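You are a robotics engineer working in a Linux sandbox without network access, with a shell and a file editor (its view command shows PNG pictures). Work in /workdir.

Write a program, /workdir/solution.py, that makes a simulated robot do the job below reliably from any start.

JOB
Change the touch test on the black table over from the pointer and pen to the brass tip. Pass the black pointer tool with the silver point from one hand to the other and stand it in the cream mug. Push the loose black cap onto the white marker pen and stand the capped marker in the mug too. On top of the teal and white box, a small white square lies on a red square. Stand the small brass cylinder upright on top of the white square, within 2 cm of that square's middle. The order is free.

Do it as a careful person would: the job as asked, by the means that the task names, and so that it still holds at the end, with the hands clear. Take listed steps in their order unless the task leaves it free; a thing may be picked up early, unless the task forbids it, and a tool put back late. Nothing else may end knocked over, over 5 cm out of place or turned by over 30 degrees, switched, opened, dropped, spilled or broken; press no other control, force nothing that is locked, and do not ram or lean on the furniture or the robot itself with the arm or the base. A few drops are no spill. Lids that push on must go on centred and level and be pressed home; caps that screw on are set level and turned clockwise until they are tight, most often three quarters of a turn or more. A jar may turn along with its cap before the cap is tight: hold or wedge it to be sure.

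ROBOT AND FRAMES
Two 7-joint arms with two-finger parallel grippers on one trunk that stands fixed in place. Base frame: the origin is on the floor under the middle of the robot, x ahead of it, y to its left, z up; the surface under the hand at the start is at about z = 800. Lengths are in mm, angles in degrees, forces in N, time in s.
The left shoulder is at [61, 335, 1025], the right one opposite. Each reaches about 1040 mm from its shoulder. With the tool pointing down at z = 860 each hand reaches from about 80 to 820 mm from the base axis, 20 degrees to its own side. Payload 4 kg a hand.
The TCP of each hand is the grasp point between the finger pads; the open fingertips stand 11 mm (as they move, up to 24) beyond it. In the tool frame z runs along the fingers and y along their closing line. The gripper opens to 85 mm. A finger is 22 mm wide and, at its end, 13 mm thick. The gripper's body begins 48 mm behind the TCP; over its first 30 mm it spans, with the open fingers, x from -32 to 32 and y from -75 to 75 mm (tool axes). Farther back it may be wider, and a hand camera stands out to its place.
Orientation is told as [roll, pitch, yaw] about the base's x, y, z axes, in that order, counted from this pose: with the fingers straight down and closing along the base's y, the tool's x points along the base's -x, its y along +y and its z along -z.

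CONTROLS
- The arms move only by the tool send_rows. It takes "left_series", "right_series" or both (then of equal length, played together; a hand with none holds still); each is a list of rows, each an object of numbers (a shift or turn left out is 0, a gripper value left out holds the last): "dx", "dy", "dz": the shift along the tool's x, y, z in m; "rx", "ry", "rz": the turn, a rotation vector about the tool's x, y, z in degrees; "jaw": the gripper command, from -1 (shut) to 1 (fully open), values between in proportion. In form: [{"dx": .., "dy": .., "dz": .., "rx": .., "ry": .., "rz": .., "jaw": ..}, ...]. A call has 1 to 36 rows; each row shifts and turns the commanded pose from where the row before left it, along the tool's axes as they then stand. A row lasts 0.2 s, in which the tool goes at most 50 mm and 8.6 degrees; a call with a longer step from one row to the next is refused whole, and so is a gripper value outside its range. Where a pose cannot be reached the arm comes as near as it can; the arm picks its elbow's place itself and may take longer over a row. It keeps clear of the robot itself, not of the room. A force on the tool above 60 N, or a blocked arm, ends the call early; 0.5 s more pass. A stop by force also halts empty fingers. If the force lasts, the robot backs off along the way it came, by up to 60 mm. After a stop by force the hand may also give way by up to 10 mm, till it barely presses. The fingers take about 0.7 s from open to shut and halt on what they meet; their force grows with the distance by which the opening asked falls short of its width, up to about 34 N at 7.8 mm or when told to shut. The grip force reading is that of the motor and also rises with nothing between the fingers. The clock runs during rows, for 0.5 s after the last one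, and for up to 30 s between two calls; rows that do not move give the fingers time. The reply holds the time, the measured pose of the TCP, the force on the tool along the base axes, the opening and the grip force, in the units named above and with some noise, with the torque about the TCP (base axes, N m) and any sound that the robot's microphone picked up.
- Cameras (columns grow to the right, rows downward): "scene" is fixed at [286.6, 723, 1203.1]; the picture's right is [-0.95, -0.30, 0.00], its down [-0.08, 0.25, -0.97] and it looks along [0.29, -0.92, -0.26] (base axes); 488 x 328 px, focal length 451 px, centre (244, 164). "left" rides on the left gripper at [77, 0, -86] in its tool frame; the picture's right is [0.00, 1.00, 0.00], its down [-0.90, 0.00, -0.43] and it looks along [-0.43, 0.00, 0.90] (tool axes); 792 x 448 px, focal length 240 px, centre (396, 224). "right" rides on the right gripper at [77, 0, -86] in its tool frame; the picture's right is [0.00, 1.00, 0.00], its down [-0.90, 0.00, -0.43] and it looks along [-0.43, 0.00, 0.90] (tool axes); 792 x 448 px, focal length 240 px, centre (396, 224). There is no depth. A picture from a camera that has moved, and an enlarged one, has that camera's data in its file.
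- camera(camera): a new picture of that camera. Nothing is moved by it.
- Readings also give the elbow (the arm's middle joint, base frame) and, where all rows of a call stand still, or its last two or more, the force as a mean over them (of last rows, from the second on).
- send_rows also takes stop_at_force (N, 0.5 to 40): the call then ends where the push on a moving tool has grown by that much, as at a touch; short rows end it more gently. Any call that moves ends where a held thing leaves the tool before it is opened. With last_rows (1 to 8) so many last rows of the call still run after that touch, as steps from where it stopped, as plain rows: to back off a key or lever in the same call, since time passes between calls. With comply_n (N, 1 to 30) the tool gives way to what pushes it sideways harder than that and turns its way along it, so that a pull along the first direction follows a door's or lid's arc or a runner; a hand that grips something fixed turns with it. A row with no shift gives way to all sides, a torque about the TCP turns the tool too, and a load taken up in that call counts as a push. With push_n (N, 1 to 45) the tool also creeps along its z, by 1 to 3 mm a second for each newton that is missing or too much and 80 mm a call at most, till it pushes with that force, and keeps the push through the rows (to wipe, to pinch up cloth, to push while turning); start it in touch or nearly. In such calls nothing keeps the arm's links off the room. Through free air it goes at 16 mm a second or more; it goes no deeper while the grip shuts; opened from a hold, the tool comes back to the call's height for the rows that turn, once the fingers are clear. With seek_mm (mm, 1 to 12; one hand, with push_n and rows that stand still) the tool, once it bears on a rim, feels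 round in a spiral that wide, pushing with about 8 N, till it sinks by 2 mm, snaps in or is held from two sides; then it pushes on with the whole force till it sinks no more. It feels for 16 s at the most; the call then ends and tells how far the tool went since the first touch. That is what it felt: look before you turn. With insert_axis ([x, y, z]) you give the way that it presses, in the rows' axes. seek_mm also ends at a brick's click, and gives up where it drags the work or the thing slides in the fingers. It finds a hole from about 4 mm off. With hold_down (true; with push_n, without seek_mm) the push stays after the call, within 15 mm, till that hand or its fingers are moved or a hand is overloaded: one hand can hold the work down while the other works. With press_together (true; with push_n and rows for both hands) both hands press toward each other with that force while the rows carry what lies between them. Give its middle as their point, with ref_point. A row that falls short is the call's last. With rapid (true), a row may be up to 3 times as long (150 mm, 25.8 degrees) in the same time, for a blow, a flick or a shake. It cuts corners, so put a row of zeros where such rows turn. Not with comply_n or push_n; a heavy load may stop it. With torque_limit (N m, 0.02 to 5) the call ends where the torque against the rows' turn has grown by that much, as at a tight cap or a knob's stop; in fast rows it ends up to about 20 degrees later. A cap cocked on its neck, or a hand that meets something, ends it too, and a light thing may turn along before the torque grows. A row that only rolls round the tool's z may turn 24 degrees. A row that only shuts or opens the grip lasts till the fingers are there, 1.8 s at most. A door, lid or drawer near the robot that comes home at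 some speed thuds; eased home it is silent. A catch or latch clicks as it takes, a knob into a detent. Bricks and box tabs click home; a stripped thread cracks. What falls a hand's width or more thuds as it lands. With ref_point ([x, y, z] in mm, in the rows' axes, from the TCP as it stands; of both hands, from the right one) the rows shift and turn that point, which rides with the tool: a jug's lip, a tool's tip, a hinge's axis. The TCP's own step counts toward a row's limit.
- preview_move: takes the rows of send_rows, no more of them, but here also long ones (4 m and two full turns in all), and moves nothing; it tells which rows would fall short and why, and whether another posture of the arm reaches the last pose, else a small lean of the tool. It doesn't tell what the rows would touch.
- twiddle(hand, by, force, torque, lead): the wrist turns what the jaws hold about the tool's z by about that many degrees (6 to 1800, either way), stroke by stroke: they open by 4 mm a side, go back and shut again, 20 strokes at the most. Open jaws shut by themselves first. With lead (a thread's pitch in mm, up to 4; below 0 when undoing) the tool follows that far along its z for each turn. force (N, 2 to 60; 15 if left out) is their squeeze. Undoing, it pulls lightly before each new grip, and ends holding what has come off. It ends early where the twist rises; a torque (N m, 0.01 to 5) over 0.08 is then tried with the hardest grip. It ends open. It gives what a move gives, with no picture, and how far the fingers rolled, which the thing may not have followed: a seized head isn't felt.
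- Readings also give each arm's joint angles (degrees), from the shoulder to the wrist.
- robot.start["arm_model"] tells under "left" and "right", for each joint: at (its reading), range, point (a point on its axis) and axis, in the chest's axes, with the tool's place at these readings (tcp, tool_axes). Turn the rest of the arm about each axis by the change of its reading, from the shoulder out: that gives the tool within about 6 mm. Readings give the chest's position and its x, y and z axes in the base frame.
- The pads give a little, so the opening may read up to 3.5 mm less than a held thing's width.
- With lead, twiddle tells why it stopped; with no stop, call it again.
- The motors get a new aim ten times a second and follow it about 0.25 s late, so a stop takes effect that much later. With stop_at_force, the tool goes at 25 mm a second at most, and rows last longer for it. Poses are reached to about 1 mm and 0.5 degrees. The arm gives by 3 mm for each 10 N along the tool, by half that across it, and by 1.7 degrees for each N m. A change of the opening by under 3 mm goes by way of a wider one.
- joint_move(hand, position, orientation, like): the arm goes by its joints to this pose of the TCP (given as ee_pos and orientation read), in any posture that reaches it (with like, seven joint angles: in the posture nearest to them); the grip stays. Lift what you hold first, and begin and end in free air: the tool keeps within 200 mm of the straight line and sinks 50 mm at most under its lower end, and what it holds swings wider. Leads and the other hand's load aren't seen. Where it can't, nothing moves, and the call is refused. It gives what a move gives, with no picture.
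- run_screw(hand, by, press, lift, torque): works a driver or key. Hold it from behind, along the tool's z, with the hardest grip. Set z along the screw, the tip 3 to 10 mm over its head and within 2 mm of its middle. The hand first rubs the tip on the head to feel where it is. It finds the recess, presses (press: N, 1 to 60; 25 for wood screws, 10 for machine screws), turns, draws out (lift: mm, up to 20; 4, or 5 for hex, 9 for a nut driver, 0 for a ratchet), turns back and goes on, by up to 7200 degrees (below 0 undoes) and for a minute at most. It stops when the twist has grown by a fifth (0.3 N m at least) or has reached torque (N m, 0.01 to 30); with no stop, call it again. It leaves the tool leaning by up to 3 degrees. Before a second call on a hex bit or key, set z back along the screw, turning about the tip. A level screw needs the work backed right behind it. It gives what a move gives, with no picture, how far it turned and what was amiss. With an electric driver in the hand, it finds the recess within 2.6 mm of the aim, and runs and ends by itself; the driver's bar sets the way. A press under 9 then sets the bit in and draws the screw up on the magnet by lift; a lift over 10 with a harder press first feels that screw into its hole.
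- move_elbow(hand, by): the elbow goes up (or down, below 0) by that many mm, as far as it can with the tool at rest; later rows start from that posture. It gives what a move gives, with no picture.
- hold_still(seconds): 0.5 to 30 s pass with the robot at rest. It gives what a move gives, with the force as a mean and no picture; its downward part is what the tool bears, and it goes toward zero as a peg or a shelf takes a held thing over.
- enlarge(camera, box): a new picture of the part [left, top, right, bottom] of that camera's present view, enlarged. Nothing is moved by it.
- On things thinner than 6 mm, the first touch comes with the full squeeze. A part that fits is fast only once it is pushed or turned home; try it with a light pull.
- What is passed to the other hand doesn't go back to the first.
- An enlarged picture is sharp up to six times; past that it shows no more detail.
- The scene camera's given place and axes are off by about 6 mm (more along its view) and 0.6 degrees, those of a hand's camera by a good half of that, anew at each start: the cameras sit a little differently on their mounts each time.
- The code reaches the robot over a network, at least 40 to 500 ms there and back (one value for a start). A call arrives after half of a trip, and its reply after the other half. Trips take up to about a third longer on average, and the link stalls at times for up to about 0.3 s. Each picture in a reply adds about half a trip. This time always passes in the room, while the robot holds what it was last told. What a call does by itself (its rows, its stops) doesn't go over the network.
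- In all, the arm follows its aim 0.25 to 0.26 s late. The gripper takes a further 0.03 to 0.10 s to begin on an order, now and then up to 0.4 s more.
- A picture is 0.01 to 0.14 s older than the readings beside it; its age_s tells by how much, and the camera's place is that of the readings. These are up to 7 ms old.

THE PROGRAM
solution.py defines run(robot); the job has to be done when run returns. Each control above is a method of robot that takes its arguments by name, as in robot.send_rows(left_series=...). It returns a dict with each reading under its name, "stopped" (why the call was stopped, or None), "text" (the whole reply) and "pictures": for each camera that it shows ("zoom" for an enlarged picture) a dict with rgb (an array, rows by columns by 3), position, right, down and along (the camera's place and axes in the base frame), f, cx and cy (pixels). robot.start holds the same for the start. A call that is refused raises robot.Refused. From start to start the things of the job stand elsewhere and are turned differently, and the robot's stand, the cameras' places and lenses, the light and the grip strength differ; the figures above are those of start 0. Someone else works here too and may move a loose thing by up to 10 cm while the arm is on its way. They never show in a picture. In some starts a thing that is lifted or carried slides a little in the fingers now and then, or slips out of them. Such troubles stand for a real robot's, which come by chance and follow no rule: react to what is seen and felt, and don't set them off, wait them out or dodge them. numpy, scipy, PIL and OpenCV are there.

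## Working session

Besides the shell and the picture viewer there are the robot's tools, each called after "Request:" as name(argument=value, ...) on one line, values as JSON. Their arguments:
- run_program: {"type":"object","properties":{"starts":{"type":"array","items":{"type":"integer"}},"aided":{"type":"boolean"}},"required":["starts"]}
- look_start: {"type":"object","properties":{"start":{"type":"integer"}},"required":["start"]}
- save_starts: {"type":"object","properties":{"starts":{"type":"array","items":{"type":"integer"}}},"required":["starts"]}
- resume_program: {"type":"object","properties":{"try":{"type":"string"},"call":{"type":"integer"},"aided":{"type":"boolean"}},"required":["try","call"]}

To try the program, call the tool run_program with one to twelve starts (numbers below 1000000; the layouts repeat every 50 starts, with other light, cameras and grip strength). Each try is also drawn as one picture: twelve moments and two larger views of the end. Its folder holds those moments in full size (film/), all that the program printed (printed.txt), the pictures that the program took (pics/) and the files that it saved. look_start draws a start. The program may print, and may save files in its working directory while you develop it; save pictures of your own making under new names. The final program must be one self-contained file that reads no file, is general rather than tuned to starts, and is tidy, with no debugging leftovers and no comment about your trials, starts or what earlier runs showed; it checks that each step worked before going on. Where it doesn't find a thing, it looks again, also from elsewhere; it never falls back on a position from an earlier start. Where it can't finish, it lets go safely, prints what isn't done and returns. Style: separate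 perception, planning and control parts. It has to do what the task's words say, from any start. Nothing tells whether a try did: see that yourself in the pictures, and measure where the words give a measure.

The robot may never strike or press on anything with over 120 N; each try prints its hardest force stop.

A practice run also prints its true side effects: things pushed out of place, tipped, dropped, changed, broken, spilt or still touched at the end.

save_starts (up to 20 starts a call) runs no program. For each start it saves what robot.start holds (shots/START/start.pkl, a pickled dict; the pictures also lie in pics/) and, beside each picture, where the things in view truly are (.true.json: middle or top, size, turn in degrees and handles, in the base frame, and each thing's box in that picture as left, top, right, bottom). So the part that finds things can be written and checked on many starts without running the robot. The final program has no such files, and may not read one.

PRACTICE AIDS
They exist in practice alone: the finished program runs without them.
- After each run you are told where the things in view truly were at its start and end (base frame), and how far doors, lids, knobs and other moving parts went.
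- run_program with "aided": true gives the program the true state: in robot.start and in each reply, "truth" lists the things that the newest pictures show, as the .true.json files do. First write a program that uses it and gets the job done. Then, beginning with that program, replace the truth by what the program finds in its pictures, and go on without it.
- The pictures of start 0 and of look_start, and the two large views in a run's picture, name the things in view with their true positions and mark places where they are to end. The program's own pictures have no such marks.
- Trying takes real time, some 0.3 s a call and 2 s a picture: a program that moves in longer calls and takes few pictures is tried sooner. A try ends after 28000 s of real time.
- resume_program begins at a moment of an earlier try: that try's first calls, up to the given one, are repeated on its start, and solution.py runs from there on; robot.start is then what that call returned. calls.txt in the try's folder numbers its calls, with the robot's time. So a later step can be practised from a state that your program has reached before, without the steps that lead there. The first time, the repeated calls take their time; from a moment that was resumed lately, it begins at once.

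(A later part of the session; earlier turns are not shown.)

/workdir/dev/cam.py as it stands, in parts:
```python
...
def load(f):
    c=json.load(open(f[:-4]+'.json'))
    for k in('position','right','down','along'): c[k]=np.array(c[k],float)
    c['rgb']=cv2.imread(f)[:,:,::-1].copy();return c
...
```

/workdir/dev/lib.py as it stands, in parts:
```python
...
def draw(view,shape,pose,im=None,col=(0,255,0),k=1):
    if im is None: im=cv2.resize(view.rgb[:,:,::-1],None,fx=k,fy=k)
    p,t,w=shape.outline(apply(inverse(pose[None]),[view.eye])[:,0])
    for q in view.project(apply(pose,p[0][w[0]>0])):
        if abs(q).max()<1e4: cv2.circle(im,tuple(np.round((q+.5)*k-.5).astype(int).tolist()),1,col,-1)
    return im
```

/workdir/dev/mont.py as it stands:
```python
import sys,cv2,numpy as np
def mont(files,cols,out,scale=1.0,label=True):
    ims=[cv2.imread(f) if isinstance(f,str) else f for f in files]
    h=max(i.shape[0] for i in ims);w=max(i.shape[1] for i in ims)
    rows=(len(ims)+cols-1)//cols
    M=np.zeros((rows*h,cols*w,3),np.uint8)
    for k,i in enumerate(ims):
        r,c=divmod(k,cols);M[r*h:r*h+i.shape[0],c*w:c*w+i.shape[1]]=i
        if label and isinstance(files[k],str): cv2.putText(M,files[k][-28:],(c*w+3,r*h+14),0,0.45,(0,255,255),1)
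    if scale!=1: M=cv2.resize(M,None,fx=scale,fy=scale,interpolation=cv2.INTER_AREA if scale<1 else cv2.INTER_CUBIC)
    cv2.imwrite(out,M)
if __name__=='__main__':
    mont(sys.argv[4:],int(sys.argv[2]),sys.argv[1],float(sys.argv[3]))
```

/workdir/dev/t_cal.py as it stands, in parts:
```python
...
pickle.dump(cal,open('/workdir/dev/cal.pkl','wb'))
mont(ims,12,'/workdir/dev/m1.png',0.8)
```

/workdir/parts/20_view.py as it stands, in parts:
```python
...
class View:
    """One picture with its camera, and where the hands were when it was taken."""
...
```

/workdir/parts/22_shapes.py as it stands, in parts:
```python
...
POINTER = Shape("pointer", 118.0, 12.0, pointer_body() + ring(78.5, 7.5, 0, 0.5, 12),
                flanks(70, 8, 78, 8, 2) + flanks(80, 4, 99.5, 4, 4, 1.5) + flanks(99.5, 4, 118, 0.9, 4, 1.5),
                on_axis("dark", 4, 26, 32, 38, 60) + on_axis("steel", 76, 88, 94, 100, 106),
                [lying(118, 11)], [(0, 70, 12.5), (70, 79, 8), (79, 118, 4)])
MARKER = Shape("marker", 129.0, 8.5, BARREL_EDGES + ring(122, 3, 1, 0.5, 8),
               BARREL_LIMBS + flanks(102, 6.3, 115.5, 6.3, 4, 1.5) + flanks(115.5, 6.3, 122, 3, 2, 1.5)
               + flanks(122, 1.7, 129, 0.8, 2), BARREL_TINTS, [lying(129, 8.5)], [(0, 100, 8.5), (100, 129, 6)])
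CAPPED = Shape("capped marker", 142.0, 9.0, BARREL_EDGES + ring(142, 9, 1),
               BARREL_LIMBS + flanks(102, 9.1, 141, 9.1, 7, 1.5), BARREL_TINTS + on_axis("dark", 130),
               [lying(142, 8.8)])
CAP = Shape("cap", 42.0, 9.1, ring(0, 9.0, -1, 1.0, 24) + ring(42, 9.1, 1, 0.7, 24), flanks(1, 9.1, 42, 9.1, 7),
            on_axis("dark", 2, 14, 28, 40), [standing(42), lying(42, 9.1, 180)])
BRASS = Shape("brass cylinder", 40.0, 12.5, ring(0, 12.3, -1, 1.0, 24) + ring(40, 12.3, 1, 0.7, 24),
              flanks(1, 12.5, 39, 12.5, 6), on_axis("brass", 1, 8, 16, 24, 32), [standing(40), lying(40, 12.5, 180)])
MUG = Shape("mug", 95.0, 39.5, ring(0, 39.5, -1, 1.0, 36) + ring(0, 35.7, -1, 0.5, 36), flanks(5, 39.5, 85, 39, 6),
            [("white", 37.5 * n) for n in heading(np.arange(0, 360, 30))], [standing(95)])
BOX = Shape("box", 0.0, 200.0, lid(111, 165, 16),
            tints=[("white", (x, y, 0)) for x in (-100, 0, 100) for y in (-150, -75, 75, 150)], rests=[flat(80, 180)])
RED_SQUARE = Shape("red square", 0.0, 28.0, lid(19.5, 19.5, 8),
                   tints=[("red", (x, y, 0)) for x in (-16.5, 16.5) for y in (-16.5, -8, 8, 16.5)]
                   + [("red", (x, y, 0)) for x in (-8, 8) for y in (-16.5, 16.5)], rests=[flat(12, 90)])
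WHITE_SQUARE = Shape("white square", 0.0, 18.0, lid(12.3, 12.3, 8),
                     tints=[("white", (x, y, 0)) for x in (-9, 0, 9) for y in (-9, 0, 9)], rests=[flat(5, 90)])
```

View /workdir/runs/008_start5/film.png

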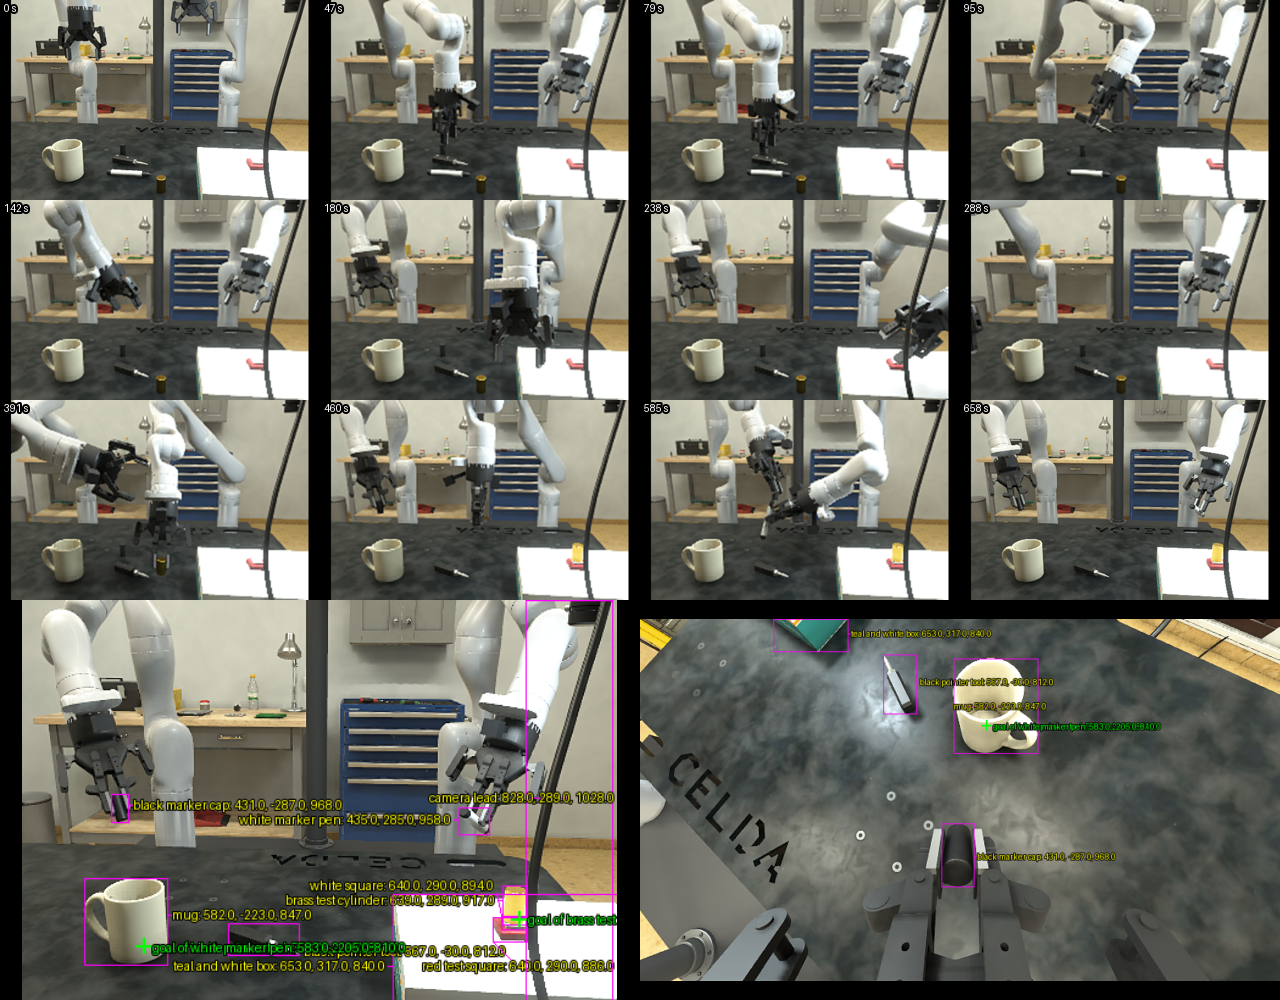

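```bash
cd /workdir; cut -c1-215 runs/008_start5/log.txt | sed -n '/set_brass/,$p' | sed 's/array//g; s/  */ /g' | head -190
```

```text
[142 349s c237] set_brass 
[142 349s c237] pick brass cylinder
[142 349s c237] plan 0.4 l[633. 59. 835.] tilt 30 az 0 tw 0 51.0 o[ 7.5 0. -1.3] ax-30.0
[144 376s c237] send 21 l[614. 60. 903.] tilt 30 az 0 tw -0 w 51.1 0.1 F [0.4, 0.1, -0.8] q [69, 46, 59, 96, -46, 34, 6] de 179 
[146 376s c238] recognise brass cylinder True 0.45 (([638.5, 59. , 820. ]), 0, -1) ([639.0, 58.0, 820.0], 85.0, 0)
[147 378s c238] send 3 l[622. 59. 878.] tilt 30 az 0 tw -0 w 51.1 0.1 F [0.5, 1.2, 0.4] q [66, 48, 56, 96, -48, 31, 7] de 172 
[148 381s c238] send 10 5.0 l[632. 60. 833.] tilt 30 az 0 tw 0 w 51.1 0.1 F [-0.4, 0.1, -0.2] q [62, 52, 50, 96, -54, 26, 11] de 164 
[149 382s c238] send 2 l[634. 58. 836.] tilt 30 az -0 tw -0 w 51.1 0.1 F [-0.5, -0.4, 0.0] q [62, 51, 50, 96, -53, 26, 11] de 166 
[150 383s c238] send 2 l[633. 58. 835.] tilt 30 az 0 tw -0 w 51.1 0.1 F [0.0, -0.5, 0.1] q [63, 52, 51, 96, -53, 27, 10] de 165 
[151 384s c238] send 3 l[632. 59. 835.] tilt 30 az 0 tw -0 w 24.8 41.1 F [0.7, 0.6, 0.5] q [63, 52, 51, 96, -53, 26, 10] de 168 
[152 386s c238] send 5 l[632. 58. 886.] tilt 30 az -1 tw -0 w 24.8 41.1 F [0.2, -0.4, -2.3] q [65, 48, 56, 94, -48, 33, 6] de 173 
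[152 386s c238] bring_over left white square
[152 386s c238] watch right
[154 391s c239] send 17 r[ 614. -1. 1083.] tilt 68 az 100 tw 0 w 85.2 0.1 F [-0.3, -0.2, 0.1] q [2, 48, -6, 62, -63, 85, 10] de 19 
[154 391s c239] plan 1.8 l[634. 290. 932.] tilt 30 az 0 tw 0 41.0 
[154 391s c240] watch right
[156 393s c240] send 2 r[ 615. -4. 1084.] tilt 68 az 100 tw 0 w 85.2 0.0 F [0.4, -0.4, 0.0] q [1, 48, -6, 62, -63, 85, 10] de 17 
[156 393s c240] plan 1.8 l[634. 288. 932.] tilt 30 az 20 tw 20 41.0 
[156 393s c240] watch right
[158 395s c241] send 2 r[ 614. -4. 1085.] tilt 68 az 100 tw 0 w 85.2 0.1 F [-0.2, 0.2, -1.0] q [1, 48, -6, 62, -63, 85, 10] de 20 
[158 395s c241] plan 1.8 l[634. 292. 932.] tilt 30 az -20 tw -20 41.0 
[158 395s c241] watch right
[160 397s c242] send 2 r[ 614. -3. 1084.] tilt 68 az 100 tw 0 w 85.2 0.0 F [-0.3, -0.1, 0.2] q [1, 48, -6, 62, -63, 85, 9] de 20 
[160 397s c242] plan 1.9 l[635. 294. 932.] tilt 30 az -40 tw -40 41.0 
[160 397s c242] watch right
[162 402s c243] send 19 r[ 681. -30. 1003.] tilt 67 az 100 tw 90 w 85.2 0.0 F [1.1, -0.1, -0.8] q [-3, 63, -13, 46, -55, 86, 97] de 31 
[162 402s c243] plan 2.0 l[635. 286. 932.] tilt 30 az 40 tw 40 41.0 
[164 406s c243] send 12 l[636. 284. 968.] tilt 30 az 40 tw 40 w 24.8 40.8 F [-0.2, 0.6, -2.1] q [59, 50, 79, 92, -40, 51, -19] de 234 
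[168 406s c244] held brass cylinder left 2 0.31 o[ 7.5 0. -1.3] ax-30.0 -> o[ 8.6 0. -2.3] ax-30.3 | mid [640.7 287.6 953.9] tilt 179.6 ([641.0, 288.0, 953.0], 125.0, 1)
[170 406s c244] recognise white square True 0.27 (([639.5, 290.5, 897. ]), 0, 1) ([640.0, 290.0, 894.0], 0.0, 0)
[170 406s c244] plan 1.5 l[634. 287. 931.] tilt 30 az 30 tw 30 41.0 
[172 409s c244] send 5 l[634. 291. 965.] tilt 30 az 31 tw 30 w 24.8 40.4 F [1.3, -0.5, -2.1] q [58, 44, 74, 97, -41, 44, -6] de 216 
[172 409s c244] lower 
[173 410s c244] send 2 l[634. 287. 965.] tilt 30 az 30 tw 30 w 24.8 40.9 F [-0.6, 0.4, -1.8] q [58, 44, 74, 97, -41, 44, -6] de 214 
[174 411s c244] send 2 l[633. 288. 967.] tilt 31 az 30 tw 30 w 24.8 40.9 F [-0.4, -0.2, -2.2] q [59, 44, 75, 98, -41, 44, -6] de 215 
[175 414s c244] send 11 3.0 l[633. 286. 932.] tilt 30 az 30 tw 30 w 24.8 40.8 F [0.1, -0.9, -1.4] q [57, 45, 70, 100, -44, 39, -4] de 209 stopped in row 9 (left hand): the force on the tool changed by as much as
[175 414s c244] let_go 
[176 415s c244] send 3 l[633. 286. 932.] tilt 30 az 30 tw 30 w 41.2 0.1 F [0.5, -0.4, -0.1] q [57, 45, 70, 100, -44, 39, -5] de 209 
[177 416s c244] send 4 l[620. 277. 988.] tilt 30 az 30 tw 30 w 41.2 0.0 F [0.0, 0.1, 0.0] q [62, 42, 77, 97, -37, 46, -9] de 213 
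[177 416s c244] stow_marker 
[177 416s c244] pick cap
[179 421s c245] send 15 l[431. 293. 982.] tilt 35 az -45 tw -35 w 41.2 0.0 F [-0.2, -1.0, -0.7] q [32, 4, 56, 130, -52, 48, 95] de 25 
[179 421s c245] plan 0.5 r[449. -85. 843.] tilt 25 az 75 tw 75 44.2 o[4.2 0. 2.9] ax-25.0
[181 423s c245] send 9 r[442. -98. 909.] tilt 25 az 75 tw 75 w 44.4 0.1 F [-0.3, 1.1, -0.3] q [18, 21, 1, 116, -39, 36, 89] de 4 
[183 423s c246] recognise cap True 0.55 (([450. , -79.5, 821. ]), 0, -1) ([449.0, -80.0, 821.0], 0.0, 0)
[183 423s c250] recognise marker False 0.03 (([572.8, -36. , 808.5]), 87, 0) ([836.0, -55.0, 809.0], -4.0, 90)
[183 423s c250] recognise mug True 0.37 (([ 583.8, -204.2, 847.5]), 0, -1) ([582.0, -223.0, 847.0], -94.0, 0)
[184 430s c250] send 3 r[448. -94. 887.] tilt 25 az 76 tw 75 w 44.4 0.0 F [-0.1, -0.5, -0.4] q [16, 24, 0, 116, -42, 33, 92] de 2 
[185 432s c250] send 11 5.0 r[449. -87. 845.] tilt 25 az 74 tw 75 w 44.4 0.1 F [0.3, -0.8, 0.4] q [14, 30, -5, 118, -47, 25, 98] de 17 
[186 433s c250] send 2 r[448. -84. 842.] tilt 25 az 74 tw 75 w 44.4 0.1 F [-1.2, 0.2, 0.2] q [16, 30, -4, 119, -49, 25, 99] de 12 
[187 435s c250] send 3 r[449. -84. 842.] tilt 25 az 74 tw 75 w 20.6 40.7 F [1.4, -0.6, -0.1] q [16, 30, -4, 119, -49, 25, 99] de 12 
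[188 436s c250] send 5 r[448. -84. 893.] tilt 25 az 76 tw 75 w 20.6 41.1 F [0.0, -0.8, 0.0] q [20, 24, 1, 115, -40, 34, 89] de 2 
[188 436s c250] pick marker
[190 439s c250] send 9 r[ 432. -291. 979.] tilt 35 az 46 tw 35 w 20.6 40.9 F [-0.5, 0.7, 1.1] q [-6, 4, 14, 129, -51, 44, 92] de 3 
[190 439s c250] plan 1.0 l[573. -35. 828.] tilt 15 az -93 tw -93 43.0 o[58. 0. 35.5] ax-105.0
[192 443s c251] send 12 l[573. -26. 893.] tilt 15 az -94 tw -93 w 43.2 0.1 F [0.3, -0.6, 0.9] q [46, 49, 36, 70, -44, 70, 89] de 91 
[194 443s c255] recognise marker False -0.01 (([572.8, -36. , 808.5]), 87, 0) ([836.0, -55.0, 809.0], -4.0, 90)
[194 443s c255] TROUBLE in confirm the marker is no longer where it was
[194 443s c255] stow_marker 
[194 443s c255] pick marker
[194 443s c255] watch left
[196 449s c255] send 4 l[558. 44. 970.] tilt 5 az -21 tw -90 w 85.1 0.0 F [0.0, 1.2, 0.5] q [54, 41, 46, 72, -30, 74, 81] de 113 
[197 449s c265] recognise marker False None None ([836.0, -55.0, 809.0], -4.0, 90)
[197 449s c265] watch left
[199 464s c266] send 8 l[462. 1. 938.] tilt 55 az 20 tw -90 w 85.1 0.1 F [-0.1, 0.7, -0.1] q [96, 42, 42, 106, 44, 42, -8] de 129 
[200 464s c278] recognise marker False None None ([836.0, -55.0, 809.0], -4.0, 90)
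[200 464s c278] watch left
[202 478s c278] send 6 l[ 335. -161. 966.] tilt 43 az -20 tw -90 w 85.1 0.0 F [-0.6, 0.4, 0.2] q [104, 29, 35, 105, 38, 30, -16] de 82 
[203 478s c278] watch left
[205 484s c279] send 22 l[406. 108. 975.] tilt 18 az -101 tw 30 w 85.1 0.2 F [-0.5, 0.7, 0.1] q [47, 17, 36, 106, -32, 63, -27] de 60 
[206 484s c279] watch left
[208 488s c280] send 12 l[ 718. -161. 983.] tilt 30 az -60 tw -30 w 85.1 0.0 F [1.3, -0.9, 0.7] q [35, 61, 21, 25, -35, 70, 6] de 18 
[209 488s c280] watch left
[211 492s c281] send 11 l[740. 88. 953.] tilt 18 az -40 tw 30 w 85.1 0.1 F [0.1, -0.4, -0.9] q [29, 52, 35, 49, -38, 70, -31] de 72 
[212 492s c318] recognise marker True 0.44 (([834.5, -54.8, 808.5]), 88, 0) ([836.0, -55.0, 809.0], -4.0, 90)
[212 492s c318] plan 4.2 l[830. -49. 828.] tilt 40 az -62 tw -62 43.0 o[42.1 0. 61.3] ax-130.0
[214 526s c319] send 16 l[818. -25. 890.] tilt 40 az -62 tw -62 w 42.9 0.1 F [-0.1, -0.3, -0.2] q [17, 65, 6, 38, -42, 54, 64] de 9 
[216 526s c324] recognise marker True 0.56 (([836.2, -55.2, 808.5]), 85, 0) ([836.0, -55.0, 809.0], -4.0, 90)
[217 532s c324] send 3 l[825. -36. 869.] tilt 40 az -65 tw -65 w 42.9 0.0 F [0.4, -0.1, 0.9] q [16, 71, 5, 30, -42, 58, 66] de 2 
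[218 534s c324] send 10 5.0 l[831. -49. 830.] tilt 40 az -65 tw -65 w 42.9 0.2 F [-0.4, -0.9, 0.1] q [17, 75, 5, 27, -42, 55, 65] de 2 
[219 536s c324] send 2 l[831. -49. 829.] tilt 40 az -65 tw -65 w 42.9 0.1 F [-0.7, 0.4, -0.2] q [17, 75, 5, 28, -42, 55, 66] de 5 
[220 536s c324] send 2 l[832. -49. 828.] tilt 40 az -65 tw -65 w 42.9 0.1 F [-0.3, -0.1, 0.1] q [17, 76, 5, 25, -42, 57, 65] de 6 
[221 538s c324] send 3 l[832. -49. 829.] tilt 40 az -65 tw -65 w 16.7 41.0 F [0.1, 0.3, 2.8] q [17, 76, 5, 25, -42, 57, 65] de 6 
[222 540s c324] send 5 l[831. -49. 876.] tilt 40 az -65 tw -65 w 4.5 1.9 F [0.5, 0.2, -0.6] q [17, 73, 6, 24, -40, 60, 61] de 5 
[222 540s c324] press_cap left
[222 540s c324] aim_cap left
[224 542s c325] send 19 l[831. -49. 876.] tilt 40 az -65 tw -65 w 0.0 31.6 F [1.1, -0.5, 0.8] q [17, 73, 6, 24, -40, 60, 61] de 3 stopped in row 1 (left hand): the held thing left the tool; the commanded pose i
[224 542s c325] TROUBLE in aim_cap the marker slipped out of the left hand
[224 542s c325] stow_marker 
[224 542s c325] pick marker
[224 542s c325] watch left
[226 544s c326] send 5 l[747. 56. 910.] tilt 30 az -40 tw -60 w 85.3 0.0 F [0.6, -0.1, 0.3] q [23, 47, 12, 68, -32, 41, 63] de 26 
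[227 544s c336] recognise marker True 0.46 (([834.2, -61. , 808.5]), 116, 0) ([834.0, -61.0, 809.0], 26.0, 90)
[227 544s c336] plan 3.0 l[829. -56. 828.] tilt 40 az -49 tw -49 43.0 o[42.1 0. 61.3] ax-130.0
[229 557s c336] send 4 l[814. -41. 896.] tilt 40 az -49 tw -49 w 42.6 0.0 F [0.0, 0.6, 0.3] q [23, 60, 9, 49, -41, 42, 52] de 16 
[231 557s c341] recognise marker True 0.49 (([834.2, -60.3, 808.5]), 115, 0) ([834.0, -61.0, 809.0], 26.0, 90)
[232 563s c341] send 3 l[819. -42. 869.] tilt 40 az -50 tw -50 w 42.6 0.1 F [-0.5, -0.5, 0.2] q [22, 63, 7, 49, -42, 40, 56] de 15 
[233 565s c341] send 10 5.0 l[829. -54. 828.] tilt 40 az -50 tw -50 w 42.6 0.1 F [0.5, 0.0, 0.4] q [22, 68, 7, 44, -41, 39, 55] de 12 
[234 567s c341] send 3 l[829. -55. 828.] tilt 40 az -50 tw -50 w 16.8 40.5 F [0.0, -0.8, 0.6] q [22, 68, 7, 44, -41, 39, 55] de 11 
[235 568s c341] send 5 l[829. -54. 877.] tilt 40 az -50 tw -50 w 16.8 40.8 F [0.3, 1.2, 0.5] q [23, 65, 10, 42, -42, 44, 52] de 15 
[235 568s c341] press_cap left
[235 568s c341] aim_cap left
[237 573s c342] send 16 l[498. -28. 951.] tilt 45 az -120 tw 15 w 16.8 40.7 F [0.2, 0.5, -0.2] q [23, 45, 12, 74, -51, 83, -12] de 30 
[237 573s c342] plan 0.9 r[ 452. -21. 1007.] tilt 26 az 12 tw 95 18.2 
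[239 577s c342] send 15 r[ 431. -7. 1043.] tilt 26 az 13 tw 95 w 20.7 41.1 F [0.4, 0.1, 0.6] q [29, 14, -27, 100, 30, 52, 25] de 38 
[243 577s c343] held marker left 2 0.28 o[42.1 0. 61.3] ax-130.0 -> o[42.5 0. 60.7] ax-130.0 | mid [485.9 -40.6 940.4] tilt 33.2 ([486.0, -41.0, 940.0], 143.0, 33)
[244 577s c343] held cap right 1 0.33 o[4.2 0. 2.9] ax-25.0 -> o[ 22.6 0. -16.1] ax-38.2 | mid [ 430.5 2.7 1042.8] tilt 138.0 ([440.0, -11.0, 1024.0], 20.0, 34)
[244 577s c343] TROUBLE in aim_cap marker or cap has slid too far for the hands to come together
[244 577s c343] stow_marker 
[244 577s c343] press_cap left
[244 577s c343] aim_cap left
[246 582s c343] send 10 l[499. -31. 950.] tilt 60 az -100 tw 60 w 16.8 40.9 F [0.7, 0.0, -0.9] q [17, 42, 10, 96, -74, 73, -25] de 25 
[246 582s c343] plan 1.6 r[480. -44. 995.] tilt 34 az 42 tw 74 18.2 
[248 585s c344] send 12 r[ 472. -31. 1040.] tilt 34 az 42 tw 75 w 20.7 40.4 F [1.2, 0.4, 0.9] q [12, 9, -24, 109, -1, 28, 40] de 22 
[252 585s c344] held marker left 2 0.12 o[42.5 0. 60.7] ax-130.0 -> o[42.9 0. 60. ] ax-129.3 | mid [492.6 -51.1 945.6] tilt 19.0 ([493.0, -51.0, 945.0], -176.0, 19)
[253 585s c344] held cap right 1 0.52 o[ 22.6 0. -16.1] ax-38.2 -> o[ 18.5 0. -11. ] ax-47.4 | mid [ 473.5 -27.1 1038.6] tilt 155.2 ([478.0, -29.0, 1020.0], -3.0, 18)
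[254 588s c344] send 3 r[ 467. -32. 1042.] tilt 42 az 49 tw 76 w 20.7 41.0 F [-0.4, -0.5, -1.3] q [-14, 10, -47, 116, -20, 18, 64] de 45 
[255 588s c344] send 2 r[ 467. -31. 1042.] tilt 42 az 49 tw 76 w 20.7 40.8 F [0.1, 1.2, -0.3] q [-14, 10, -47, 117, -20, 17, 63] de 43 
[259 588s c345] held marker left 2 0.14 o[42.5 0. 60.7] ax-130.0 -> o[42.3 0. 63.9] ax-129.5 | mid [492.5 -53.9 944.6] tilt 19.0 ([493.0, -51.0, 945.0], -176.0, 19)
[260 588s c345] held cap right 1 0.52 o[ 18.5 0. -11. ] ax-47.4 -> o[ 19. 0. -11.7] ax-47.1 | mid [ 468.5 -27.1 1041.7] tilt 160.7 ([475.0, -26.0, 1023.0], -3.0, 22)
[261 591s c345] send 2 r[ 469. -31. 1042.] tilt 42 az 49 tw 76 w 20.7 40.8 F [1.1, 1.8, 0.3] q [-13, 10, -46, 116, -20, 18, 63] de 46 
[262 593s c345] send 10 8.0 r[ 478. -41. 1003.] tilt 42 az 49 tw 75 w 20.7 40.8 F [0.3, 0.7, -0.3] q [-13, 15, -46, 120, -18, 10, 65] de 66 
[263 594s c345] send 3 r[ 479. -41. 1002.] tilt 42 az 49 tw 75 w 20.7 41.0 F [0.0, 1.0, 0.7] q [-13, 16, -46, 120, -18, 10, 65] de 67 
[264 596s c345] send 3 r[ 480. -42. 1000.] tilt 42 az 49 tw 75 w 20.7 40.8 F [0.2, 0.6, 3.0] q [-13, 16, -46, 120, -18, 9, 65] de 70 
[265 597s c345] send 3 r[ 480. -41. 1000.] tilt 42 az 49 tw 76 w 20.7 41.1 F [-2.1, 1.1, 5.6] q [-13, 16, -46, 120, -18, 9, 65] de 72 
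[266 598s c345] send 3 r[480. -41. 999.] tilt 43 az 49 tw 76 w 20.7 41.2 F [-2.5, 0.7, 9.0] q [-14, 16, -46, 120, -18, 8, 65] de 73 
[267 599s c345] send 3 r[480. -42. 998.] tilt 43 az 49 tw 76 w 20.7 40.9 F [-3.5, 1.1, 9.7] q [-14, 16, -47, 121, -18, 8, 66] de 73 
[268 600s c345] send 3 r[480. -41. 997.] tilt 43 az 49 tw 76 w 20.7 41.1 F [-3.8, 1.6, 11.9] q [-14, 17, -47, 121, -18, 8, 66] de 73 
[269 602s c345] send 3 r[481. -41. 996.] tilt 43 az 49 tw 76 w 20.7 40.7 F [-4.4, 0.3, 13.4] q [-14, 17, -47, 121, -18, 7, 66] de 76 
[270 603s c345] send 3 r[481. -41. 995.] tilt 43 az 49 tw 76 w 20.7 40.5 F [-6.6, 2.4, 13.9] q [-14, 17, -48, 121, -18, 7, 66] de 76 
[271 604s c345] send 3 r[482. -41. 993.] tilt 43 az 49 tw 76 w 20.7 40.8 F [-6.9, 2.7, 17.4] q [-14, 18, -48, 121, -18, 6, 66] de 82 
[272 605s c345] send 3 r[481. -42. 992.] tilt 43 az 49 tw 76 w 20.7 41.2 F [-7.3, 2.6, 18.8] q [-15, 18, -48, 121, -18, 6, 66] de 82 
[273 606s c345] send 3 r[482. -42. 991.] tilt 43 az 49 tw 76 w 20.7 40.8 F [-7.2, 2.6, 19.5] q [-15, 18, -48, 121, -18, 6, 66] de 82 
[274 608s c345] send 3 r[482. -42. 990.] tilt 43 az 49 tw 76 w 20.7 41.3 F [-9.1, 3.6, 21.2] q [-15, 18, -48, 122, -18, 5, 66] de 85 
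[275 609s c345] send 3 r[483. -42. 989.] tilt 43 az 49 tw 76 w 20.7 40.6 F [-10.0, 4.3, 21.4] q [-15, 19, -48, 122, -18, 5, 67] de 86 
[276 610s c345] send 3 r[483. -43. 987.] tilt 43 az 49 tw 76 w 20.7 41.0 F [-8.9, 2.9, 23.3] q [-15, 19, -49, 122, -17, 5, 67] de 86 
[277 611s c345] send 3 r[483. -43. 986.] tilt 43 az 49 tw 76 w 20.7 40.6 F [-9.6, 2.2, 23.2] q [-16, 19, -49, 122, -17, 4, 67] de 88 
[278 612s c345] send 3 r[484. -47. 982.] tilt 43 az 49 tw 76 w 20.5 41.0 F [-8.6, -0.4, 19.6] q [-15, 19, -48, 122, -17, 4, 67] de 86 
[279 614s c345] send 3 r[485. -49. 979.] tilt 43 az 48 tw 76 w 18.8 41.2 F [-7.6, -0.4, 17.2] q [-15, 20, -47, 122, -17, 4, 67] de 87 
[280 615s c345] send 3 r[484. -50. 982.] tilt 43 az 48 tw 76 w 18.8 40.7 F [-6.7, -3.0, 13.1] q [-15, 19, -47, 122, -17, 5, 66] de 83 
[281 616s c345] send 3 r[483. -50. 984.] tilt 42 az 48 tw 75 w 18.8 41.4 F [-2.9, -4.6, 9.1] q [-14, 18, -46, 122, -17, 6, 66] de 80 
[282 617s c345] send 3 r[483. -49. 985.] tilt 42 az 48 tw 75 w 18.8 40.9 F [-3.1, -4.7, 8.5] q [-14, 18, -46, 122, -17, 6, 66] de 77 
[283 618s c345] send 3 r[483. -50. 986.] tilt 42 az 48 tw 75 w 18.8 40.1 F [-2.0, -4.2, 5.4] q [-14, 18, -46, 121, -17, 7, 65] de 79 
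[284 620s c345] send 3 r[483. -49. 987.] tilt 42 az 48 tw 75 w 18.8 40.5 F [-2.7, -4.8, 4.1] q [-14, 17, -46, 121, -17, 7, 65] de 74 
[285 621s c345] send 3 r[482. -48. 988.] tilt 42 az 48 tw 75 w 18.8 41.4 F [-1.3, -4.2, 3.0] q [-14, 17, -46, 121, -17, 7, 65] de 74 
[286 622s c345] send 3 r[481. -48. 989.] tilt 42 az 48 tw 75 w 18.8 40.7 F [-0.7, -3.9, 2.9] q [-14, 17, -46, 121, -17, 7, 65] de 75 
[287 623s c345] send 3 r[481. -47. 991.] tilt 42 az 48 tw 75 w 18.8 40.5 F [-1.0, -2.6, 2.2] q [-14, 17, -46, 121, -17, 8, 65] de 76 
[288 624s c345] send 3 r[481. -47. 991.] tilt 42 az 48 tw 75 w 18.8 40.7 F [-0.5, -2.7, 1.2] q [-14, 17, -46, 121, -17, 8, 65] de 76 
[289 625s c345] send 3 r[482. -45. 992.] tilt 42 az 49 tw 75 w 18.8 40.4 F [0.0, -0.5, 0.9] q [-14, 17, -46, 121, -17, 8, 65] de 75 
[290 627s c345] send 3 r[481. -45. 993.] tilt 42 az 49 tw 75 w 18.8 41.2 F [0.0, 0.2, 0.0] q [-14, 17, -46, 121, -18, 8, 65] de 78 
[291 628s c345] send 3 r[481. -44. 994.] tilt 42 az 49 tw 75 w 18.8 41.2 F [-0.2, -0.1, -0.1] q [-13, 17, -46, 121, -18, 8, 65] de 73 
[292 629s c345] send 3 r[480. -44. 995.] tilt 42 az 49 tw 75 w 18.8 40.5 F [-0.3, -0.6, -0.7] q [-14, 16, -46, 121, -18, 8, 65] de 73 
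[293 630s c345] send 3 r[480. -44. 996.] tilt 42 az 49 tw 75 w 18.8 40.6 F [0.4, -0.5, -0.3] q [-14, 16, -46, 120, -18, 8, 65] de 73 
[294 631s c345] send 3 r[480. -44. 996.] tilt 42 az 49 tw 75 w 18.8 40.7 F [0.4, 0.0, 0.1] q [-14, 16, -46, 120, -18, 8, 65] de 72 
[295 632s c345] send 3 r[480. -44. 996.] tilt 42 az 49 tw 75 w 18.8 40.7 F [-0.4, -0.3, -0.2] q [-14, 16, -46, 120, -18, 9, 65] de 73 
[296 634s c345] send 3 r[480. -44. 998.] tilt 42 az 49 tw 75 w 18.8 41.1 F [-0.8, 0.1, 0.0] q [-14, 16, -46, 120, -18, 9, 65] de 69 
[297 635s c345] send 6 r[ 467. -30. 1042.] tilt 42 az 49 tw 75 w 18.8 40.4 F [0.3, 0.4, -0.3] q [-13, 10, -46, 116, -18, 18, 61] de 45 
[297 635s c345] TROUBLE in press_cap the cap did not go on
[297 635s c345] stow_marker 
[297 635s c346] press_cap left
[297 635s c346] aim_cap left
[299 640s c346] send 14 r[ 429. -290. 978.] tilt 35 az 45 tw 35 w 18.8 41.1 F [0.2, 0.1, -0.1] q [-47, 5, -29, 128, -47, 40, 88] de 16 
[301 643s c346] send 10 l[500. -30. 950.] tilt 60 az -120 tw 15 w 17.2 40.5 F [0.5, 0.3, -0.7] q [16, 52, 6, 73, -59, 89, -5] de 11 
[301 643s c346] plan 1.6 r[467. -19. 991.] tilt 31 az 32 tw 89 18.2 
[303 647s c347] send 15 r[ 453. 5. 1028.] tilt 31 az 32 tw 89 w 18.8 40.9 F [0.1, -0.5, 0.0] q [10, 15, -41, 105, 31, 37, 20] de 58 
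[307 647s c347] held marker left 2 0.22 o[42.5 0. 60.7] ax-130.0 -> o[63.3 0. 35.8] ax-126.7 | mid [510.7 -28.9 944. ] tilt 37.5 ([486.0, -46.0, 943.0], 153.0, 48)
[308 647s c347] held cap right 1 0.35 o[ 19. 0. -11.7] ax-47.1 -> o[22.8 0. -7.2] ax-43.3 | mid [ 456.5 15.1 1023.4] tilt 145.1 ([459.0, 7.0, 1015.0], 45.0, 28)
[308 647s c347] TROUBLE in aim_cap marker or cap has slid too far for the hands to come together
[310 654s c348] send 28 l[431. 290. 979.] tilt 35 az -45 tw -35 w 17.2 40.6 F [0.4, -0.3, -0.5] q [-14, 4, 6, 129, -50, 43, 91] de 4 
[312 658s c348] send 11 r[ 427. -292. 980.] tilt 35 az 45 tw 35 w 18.8 40.7 F [0.4, 0.2, -1.1] q [-55, 5, -37, 128, -45, 40, 87] de 22 
[312 658s c348] END ['brass cylinder']
```

```bash
cd /workdir; cat >> dev/lib.py <<'E'
SH={s.name:s for s in (POINTER,MARKER,CAPPED,CAP,BRASS,MUG,BOX,WHITE_SQUARE,RED_SQUARE)}
def mkview(d):
    P=d['pose'];v=View(dict(rgb=cv2.imdecode(d['png'],1),f=d['f'],cx=d['cx'],cy=d['cy'],position=P[:3,3],right=P[:3,0],down=P[:3,1],along=P[:3,2]),d['hand'],d['hands']);return v
def dumps(run,kind=None):
    out=[]
    with open(f'/workdir/runs/{run}/dump.pkl','rb') as f:
        while True:
            try:d=pickle.load(f)
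            except EOFError:break
            if kind in(None,d['kind']):
                d['views']=[mkview(v) for v in d['views']];d['shape']=SH[d['shape']];d['run']=run;out.append(d)
    return out
from mont import mont
E
cat > dev/v_held.py <<'E'
from lib import *
ims=[]
for d in dumps(sys.argv[1],'held'):
    if len(sys.argv)>2 and str(d['n']) not in sys.argv[2:]:continue
    for v in d['views']:
        t=v.hands[d['holder']][0]
        im=draw(v,d['shape'],t@d['grip'],col=(0,0,255));draw(v,d['shape'],t@d['fit'],im)
        cv2.putText(im,f"{d['n']} {d['shape'].name} {v.hand} {d['score']:.2f}",(5,20),0,.7,(0,255,255),2);ims.append(im)
mont(ims,3 if len(ims)>4 else 2,'/workdir/dev/m1.png',.7 if len(ims)>4 else 1)
E
cd dev; python3 v_held.py 008_start5 168 243 244 252 253 307
```

```text
(no output)
```

View /workdir/dev/m1.png

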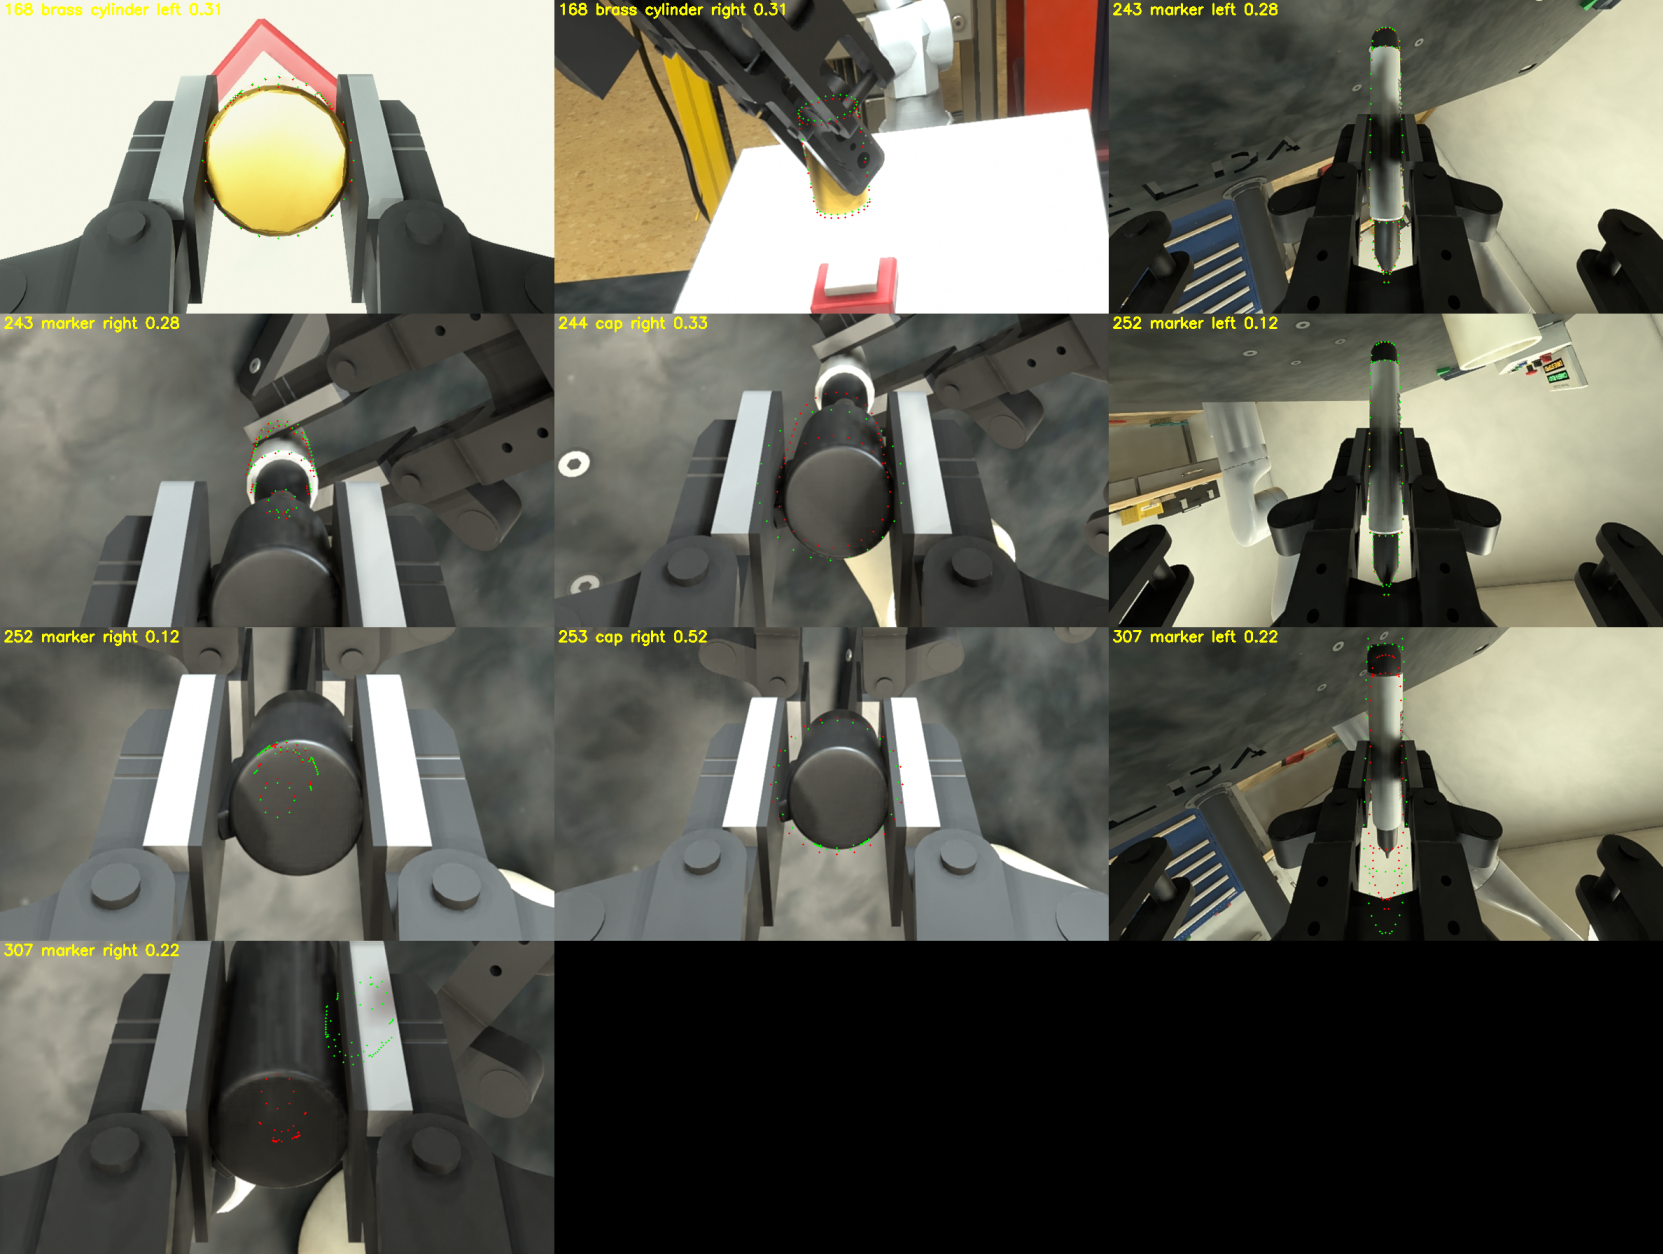

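```bash
cd /workdir; ls runs/008_start5/pics | grep png | tr '\n' ' '; python3 dev/mont.py dev/m1.png 2 1.0 runs/008_start5/pics/18[23]_zoom.png runs/005_start10/pics/022_zoom.png runs/005_start10/pics/037_zoom.png runs/008_start5/pics/01[45]_zoom.png; tail -5 runs/008_start5/calls.txt
```

```text
000_left.png 000_right.png 000_scene.png 002_left.png 003_right.png 006_left.png 007_right.png 009_left.png 010_right.png 017_right.png 018_zoom.png 029_right.png 033_right.png 034_zoom.png 067_right.png 071_right.png 075_right.png 081_left.png 086_right.png 092_left.png 098_right.png 104_left.png 110_right.png 116_left.png 122_right.png 126_right.png 130_right.png 135_left.png 141_right.png 146_left.png 152_right.png 157_left.png 163_right.png 168_left.png 172_left.png 173_zoom.png 193_left.png 194_right.png 195_zoom.png 196_zoom.png 197_zoom.png 198_zoom.png 211_right.png 212_zoom.png 223_left.png 224_zoom.png 227_left.png 231_left.png 234_left.png 237_left.png 241_left.png 244_left.png 248_left.png 249_zoom.png 260_left.png 264_left.png 265_zoom.png 274_left.png 275_right.png 276_zoom.png 277_zoom.png 278_zoom.png 284_left.png 285_right.png 286_zoom.png 287_zoom.png 288_zoom.png 291_left.png 292_right.png 293_zoom.png 294_zoom.png 295_zoom.png 340_left.png 341_right.png 342_zoom.png 343_zoom.png 344_zoom.png 308 647.6 s enlarge
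309 648.2 s preview_move
310 654.4 s send_rows
311 654.7 s preview_move
312 657.6 s send_rows[ WARN:0@0.014] global loadsave.cpp:275 findDecoder imread_('runs/008_start5/pics/18[23]_zoom.png'): can't open/read file: check file path/integrity
[ WARN:0@0.037] global loadsave.cpp:275 findDecoder imread_('runs/008_start5/pics/01[45]_zoom.png'): can't open/read file: check file path/integrity
Traceback (most recent call last):
  File "/workdir/dev/mont.py", line 13, in <module>
    mont(sys.argv[4:],int(sys.argv[2]),sys.argv[1],float(sys.argv[3]))
    ~~~~^^^^^^^^^^^^^^^^^^^^^^^^^^^^^^^^^^^^^^^^^^^^^^^^^^^^^^^^^^^^^^
  File "/workdir/dev/mont.py", line 4, in mont
    h=max(i.shape[0] for i in ims);w=max(i.shape[1] for i in ims)
  File "/workdir/dev/mont.py", line 4, in <genexpr>
    h=max(i.shape[0] for i in ims);w=max(i.shape[1] for i in ims)
          ^^^^^^^
AttributeError: 'NoneType' object has no attribute 'shape'
```

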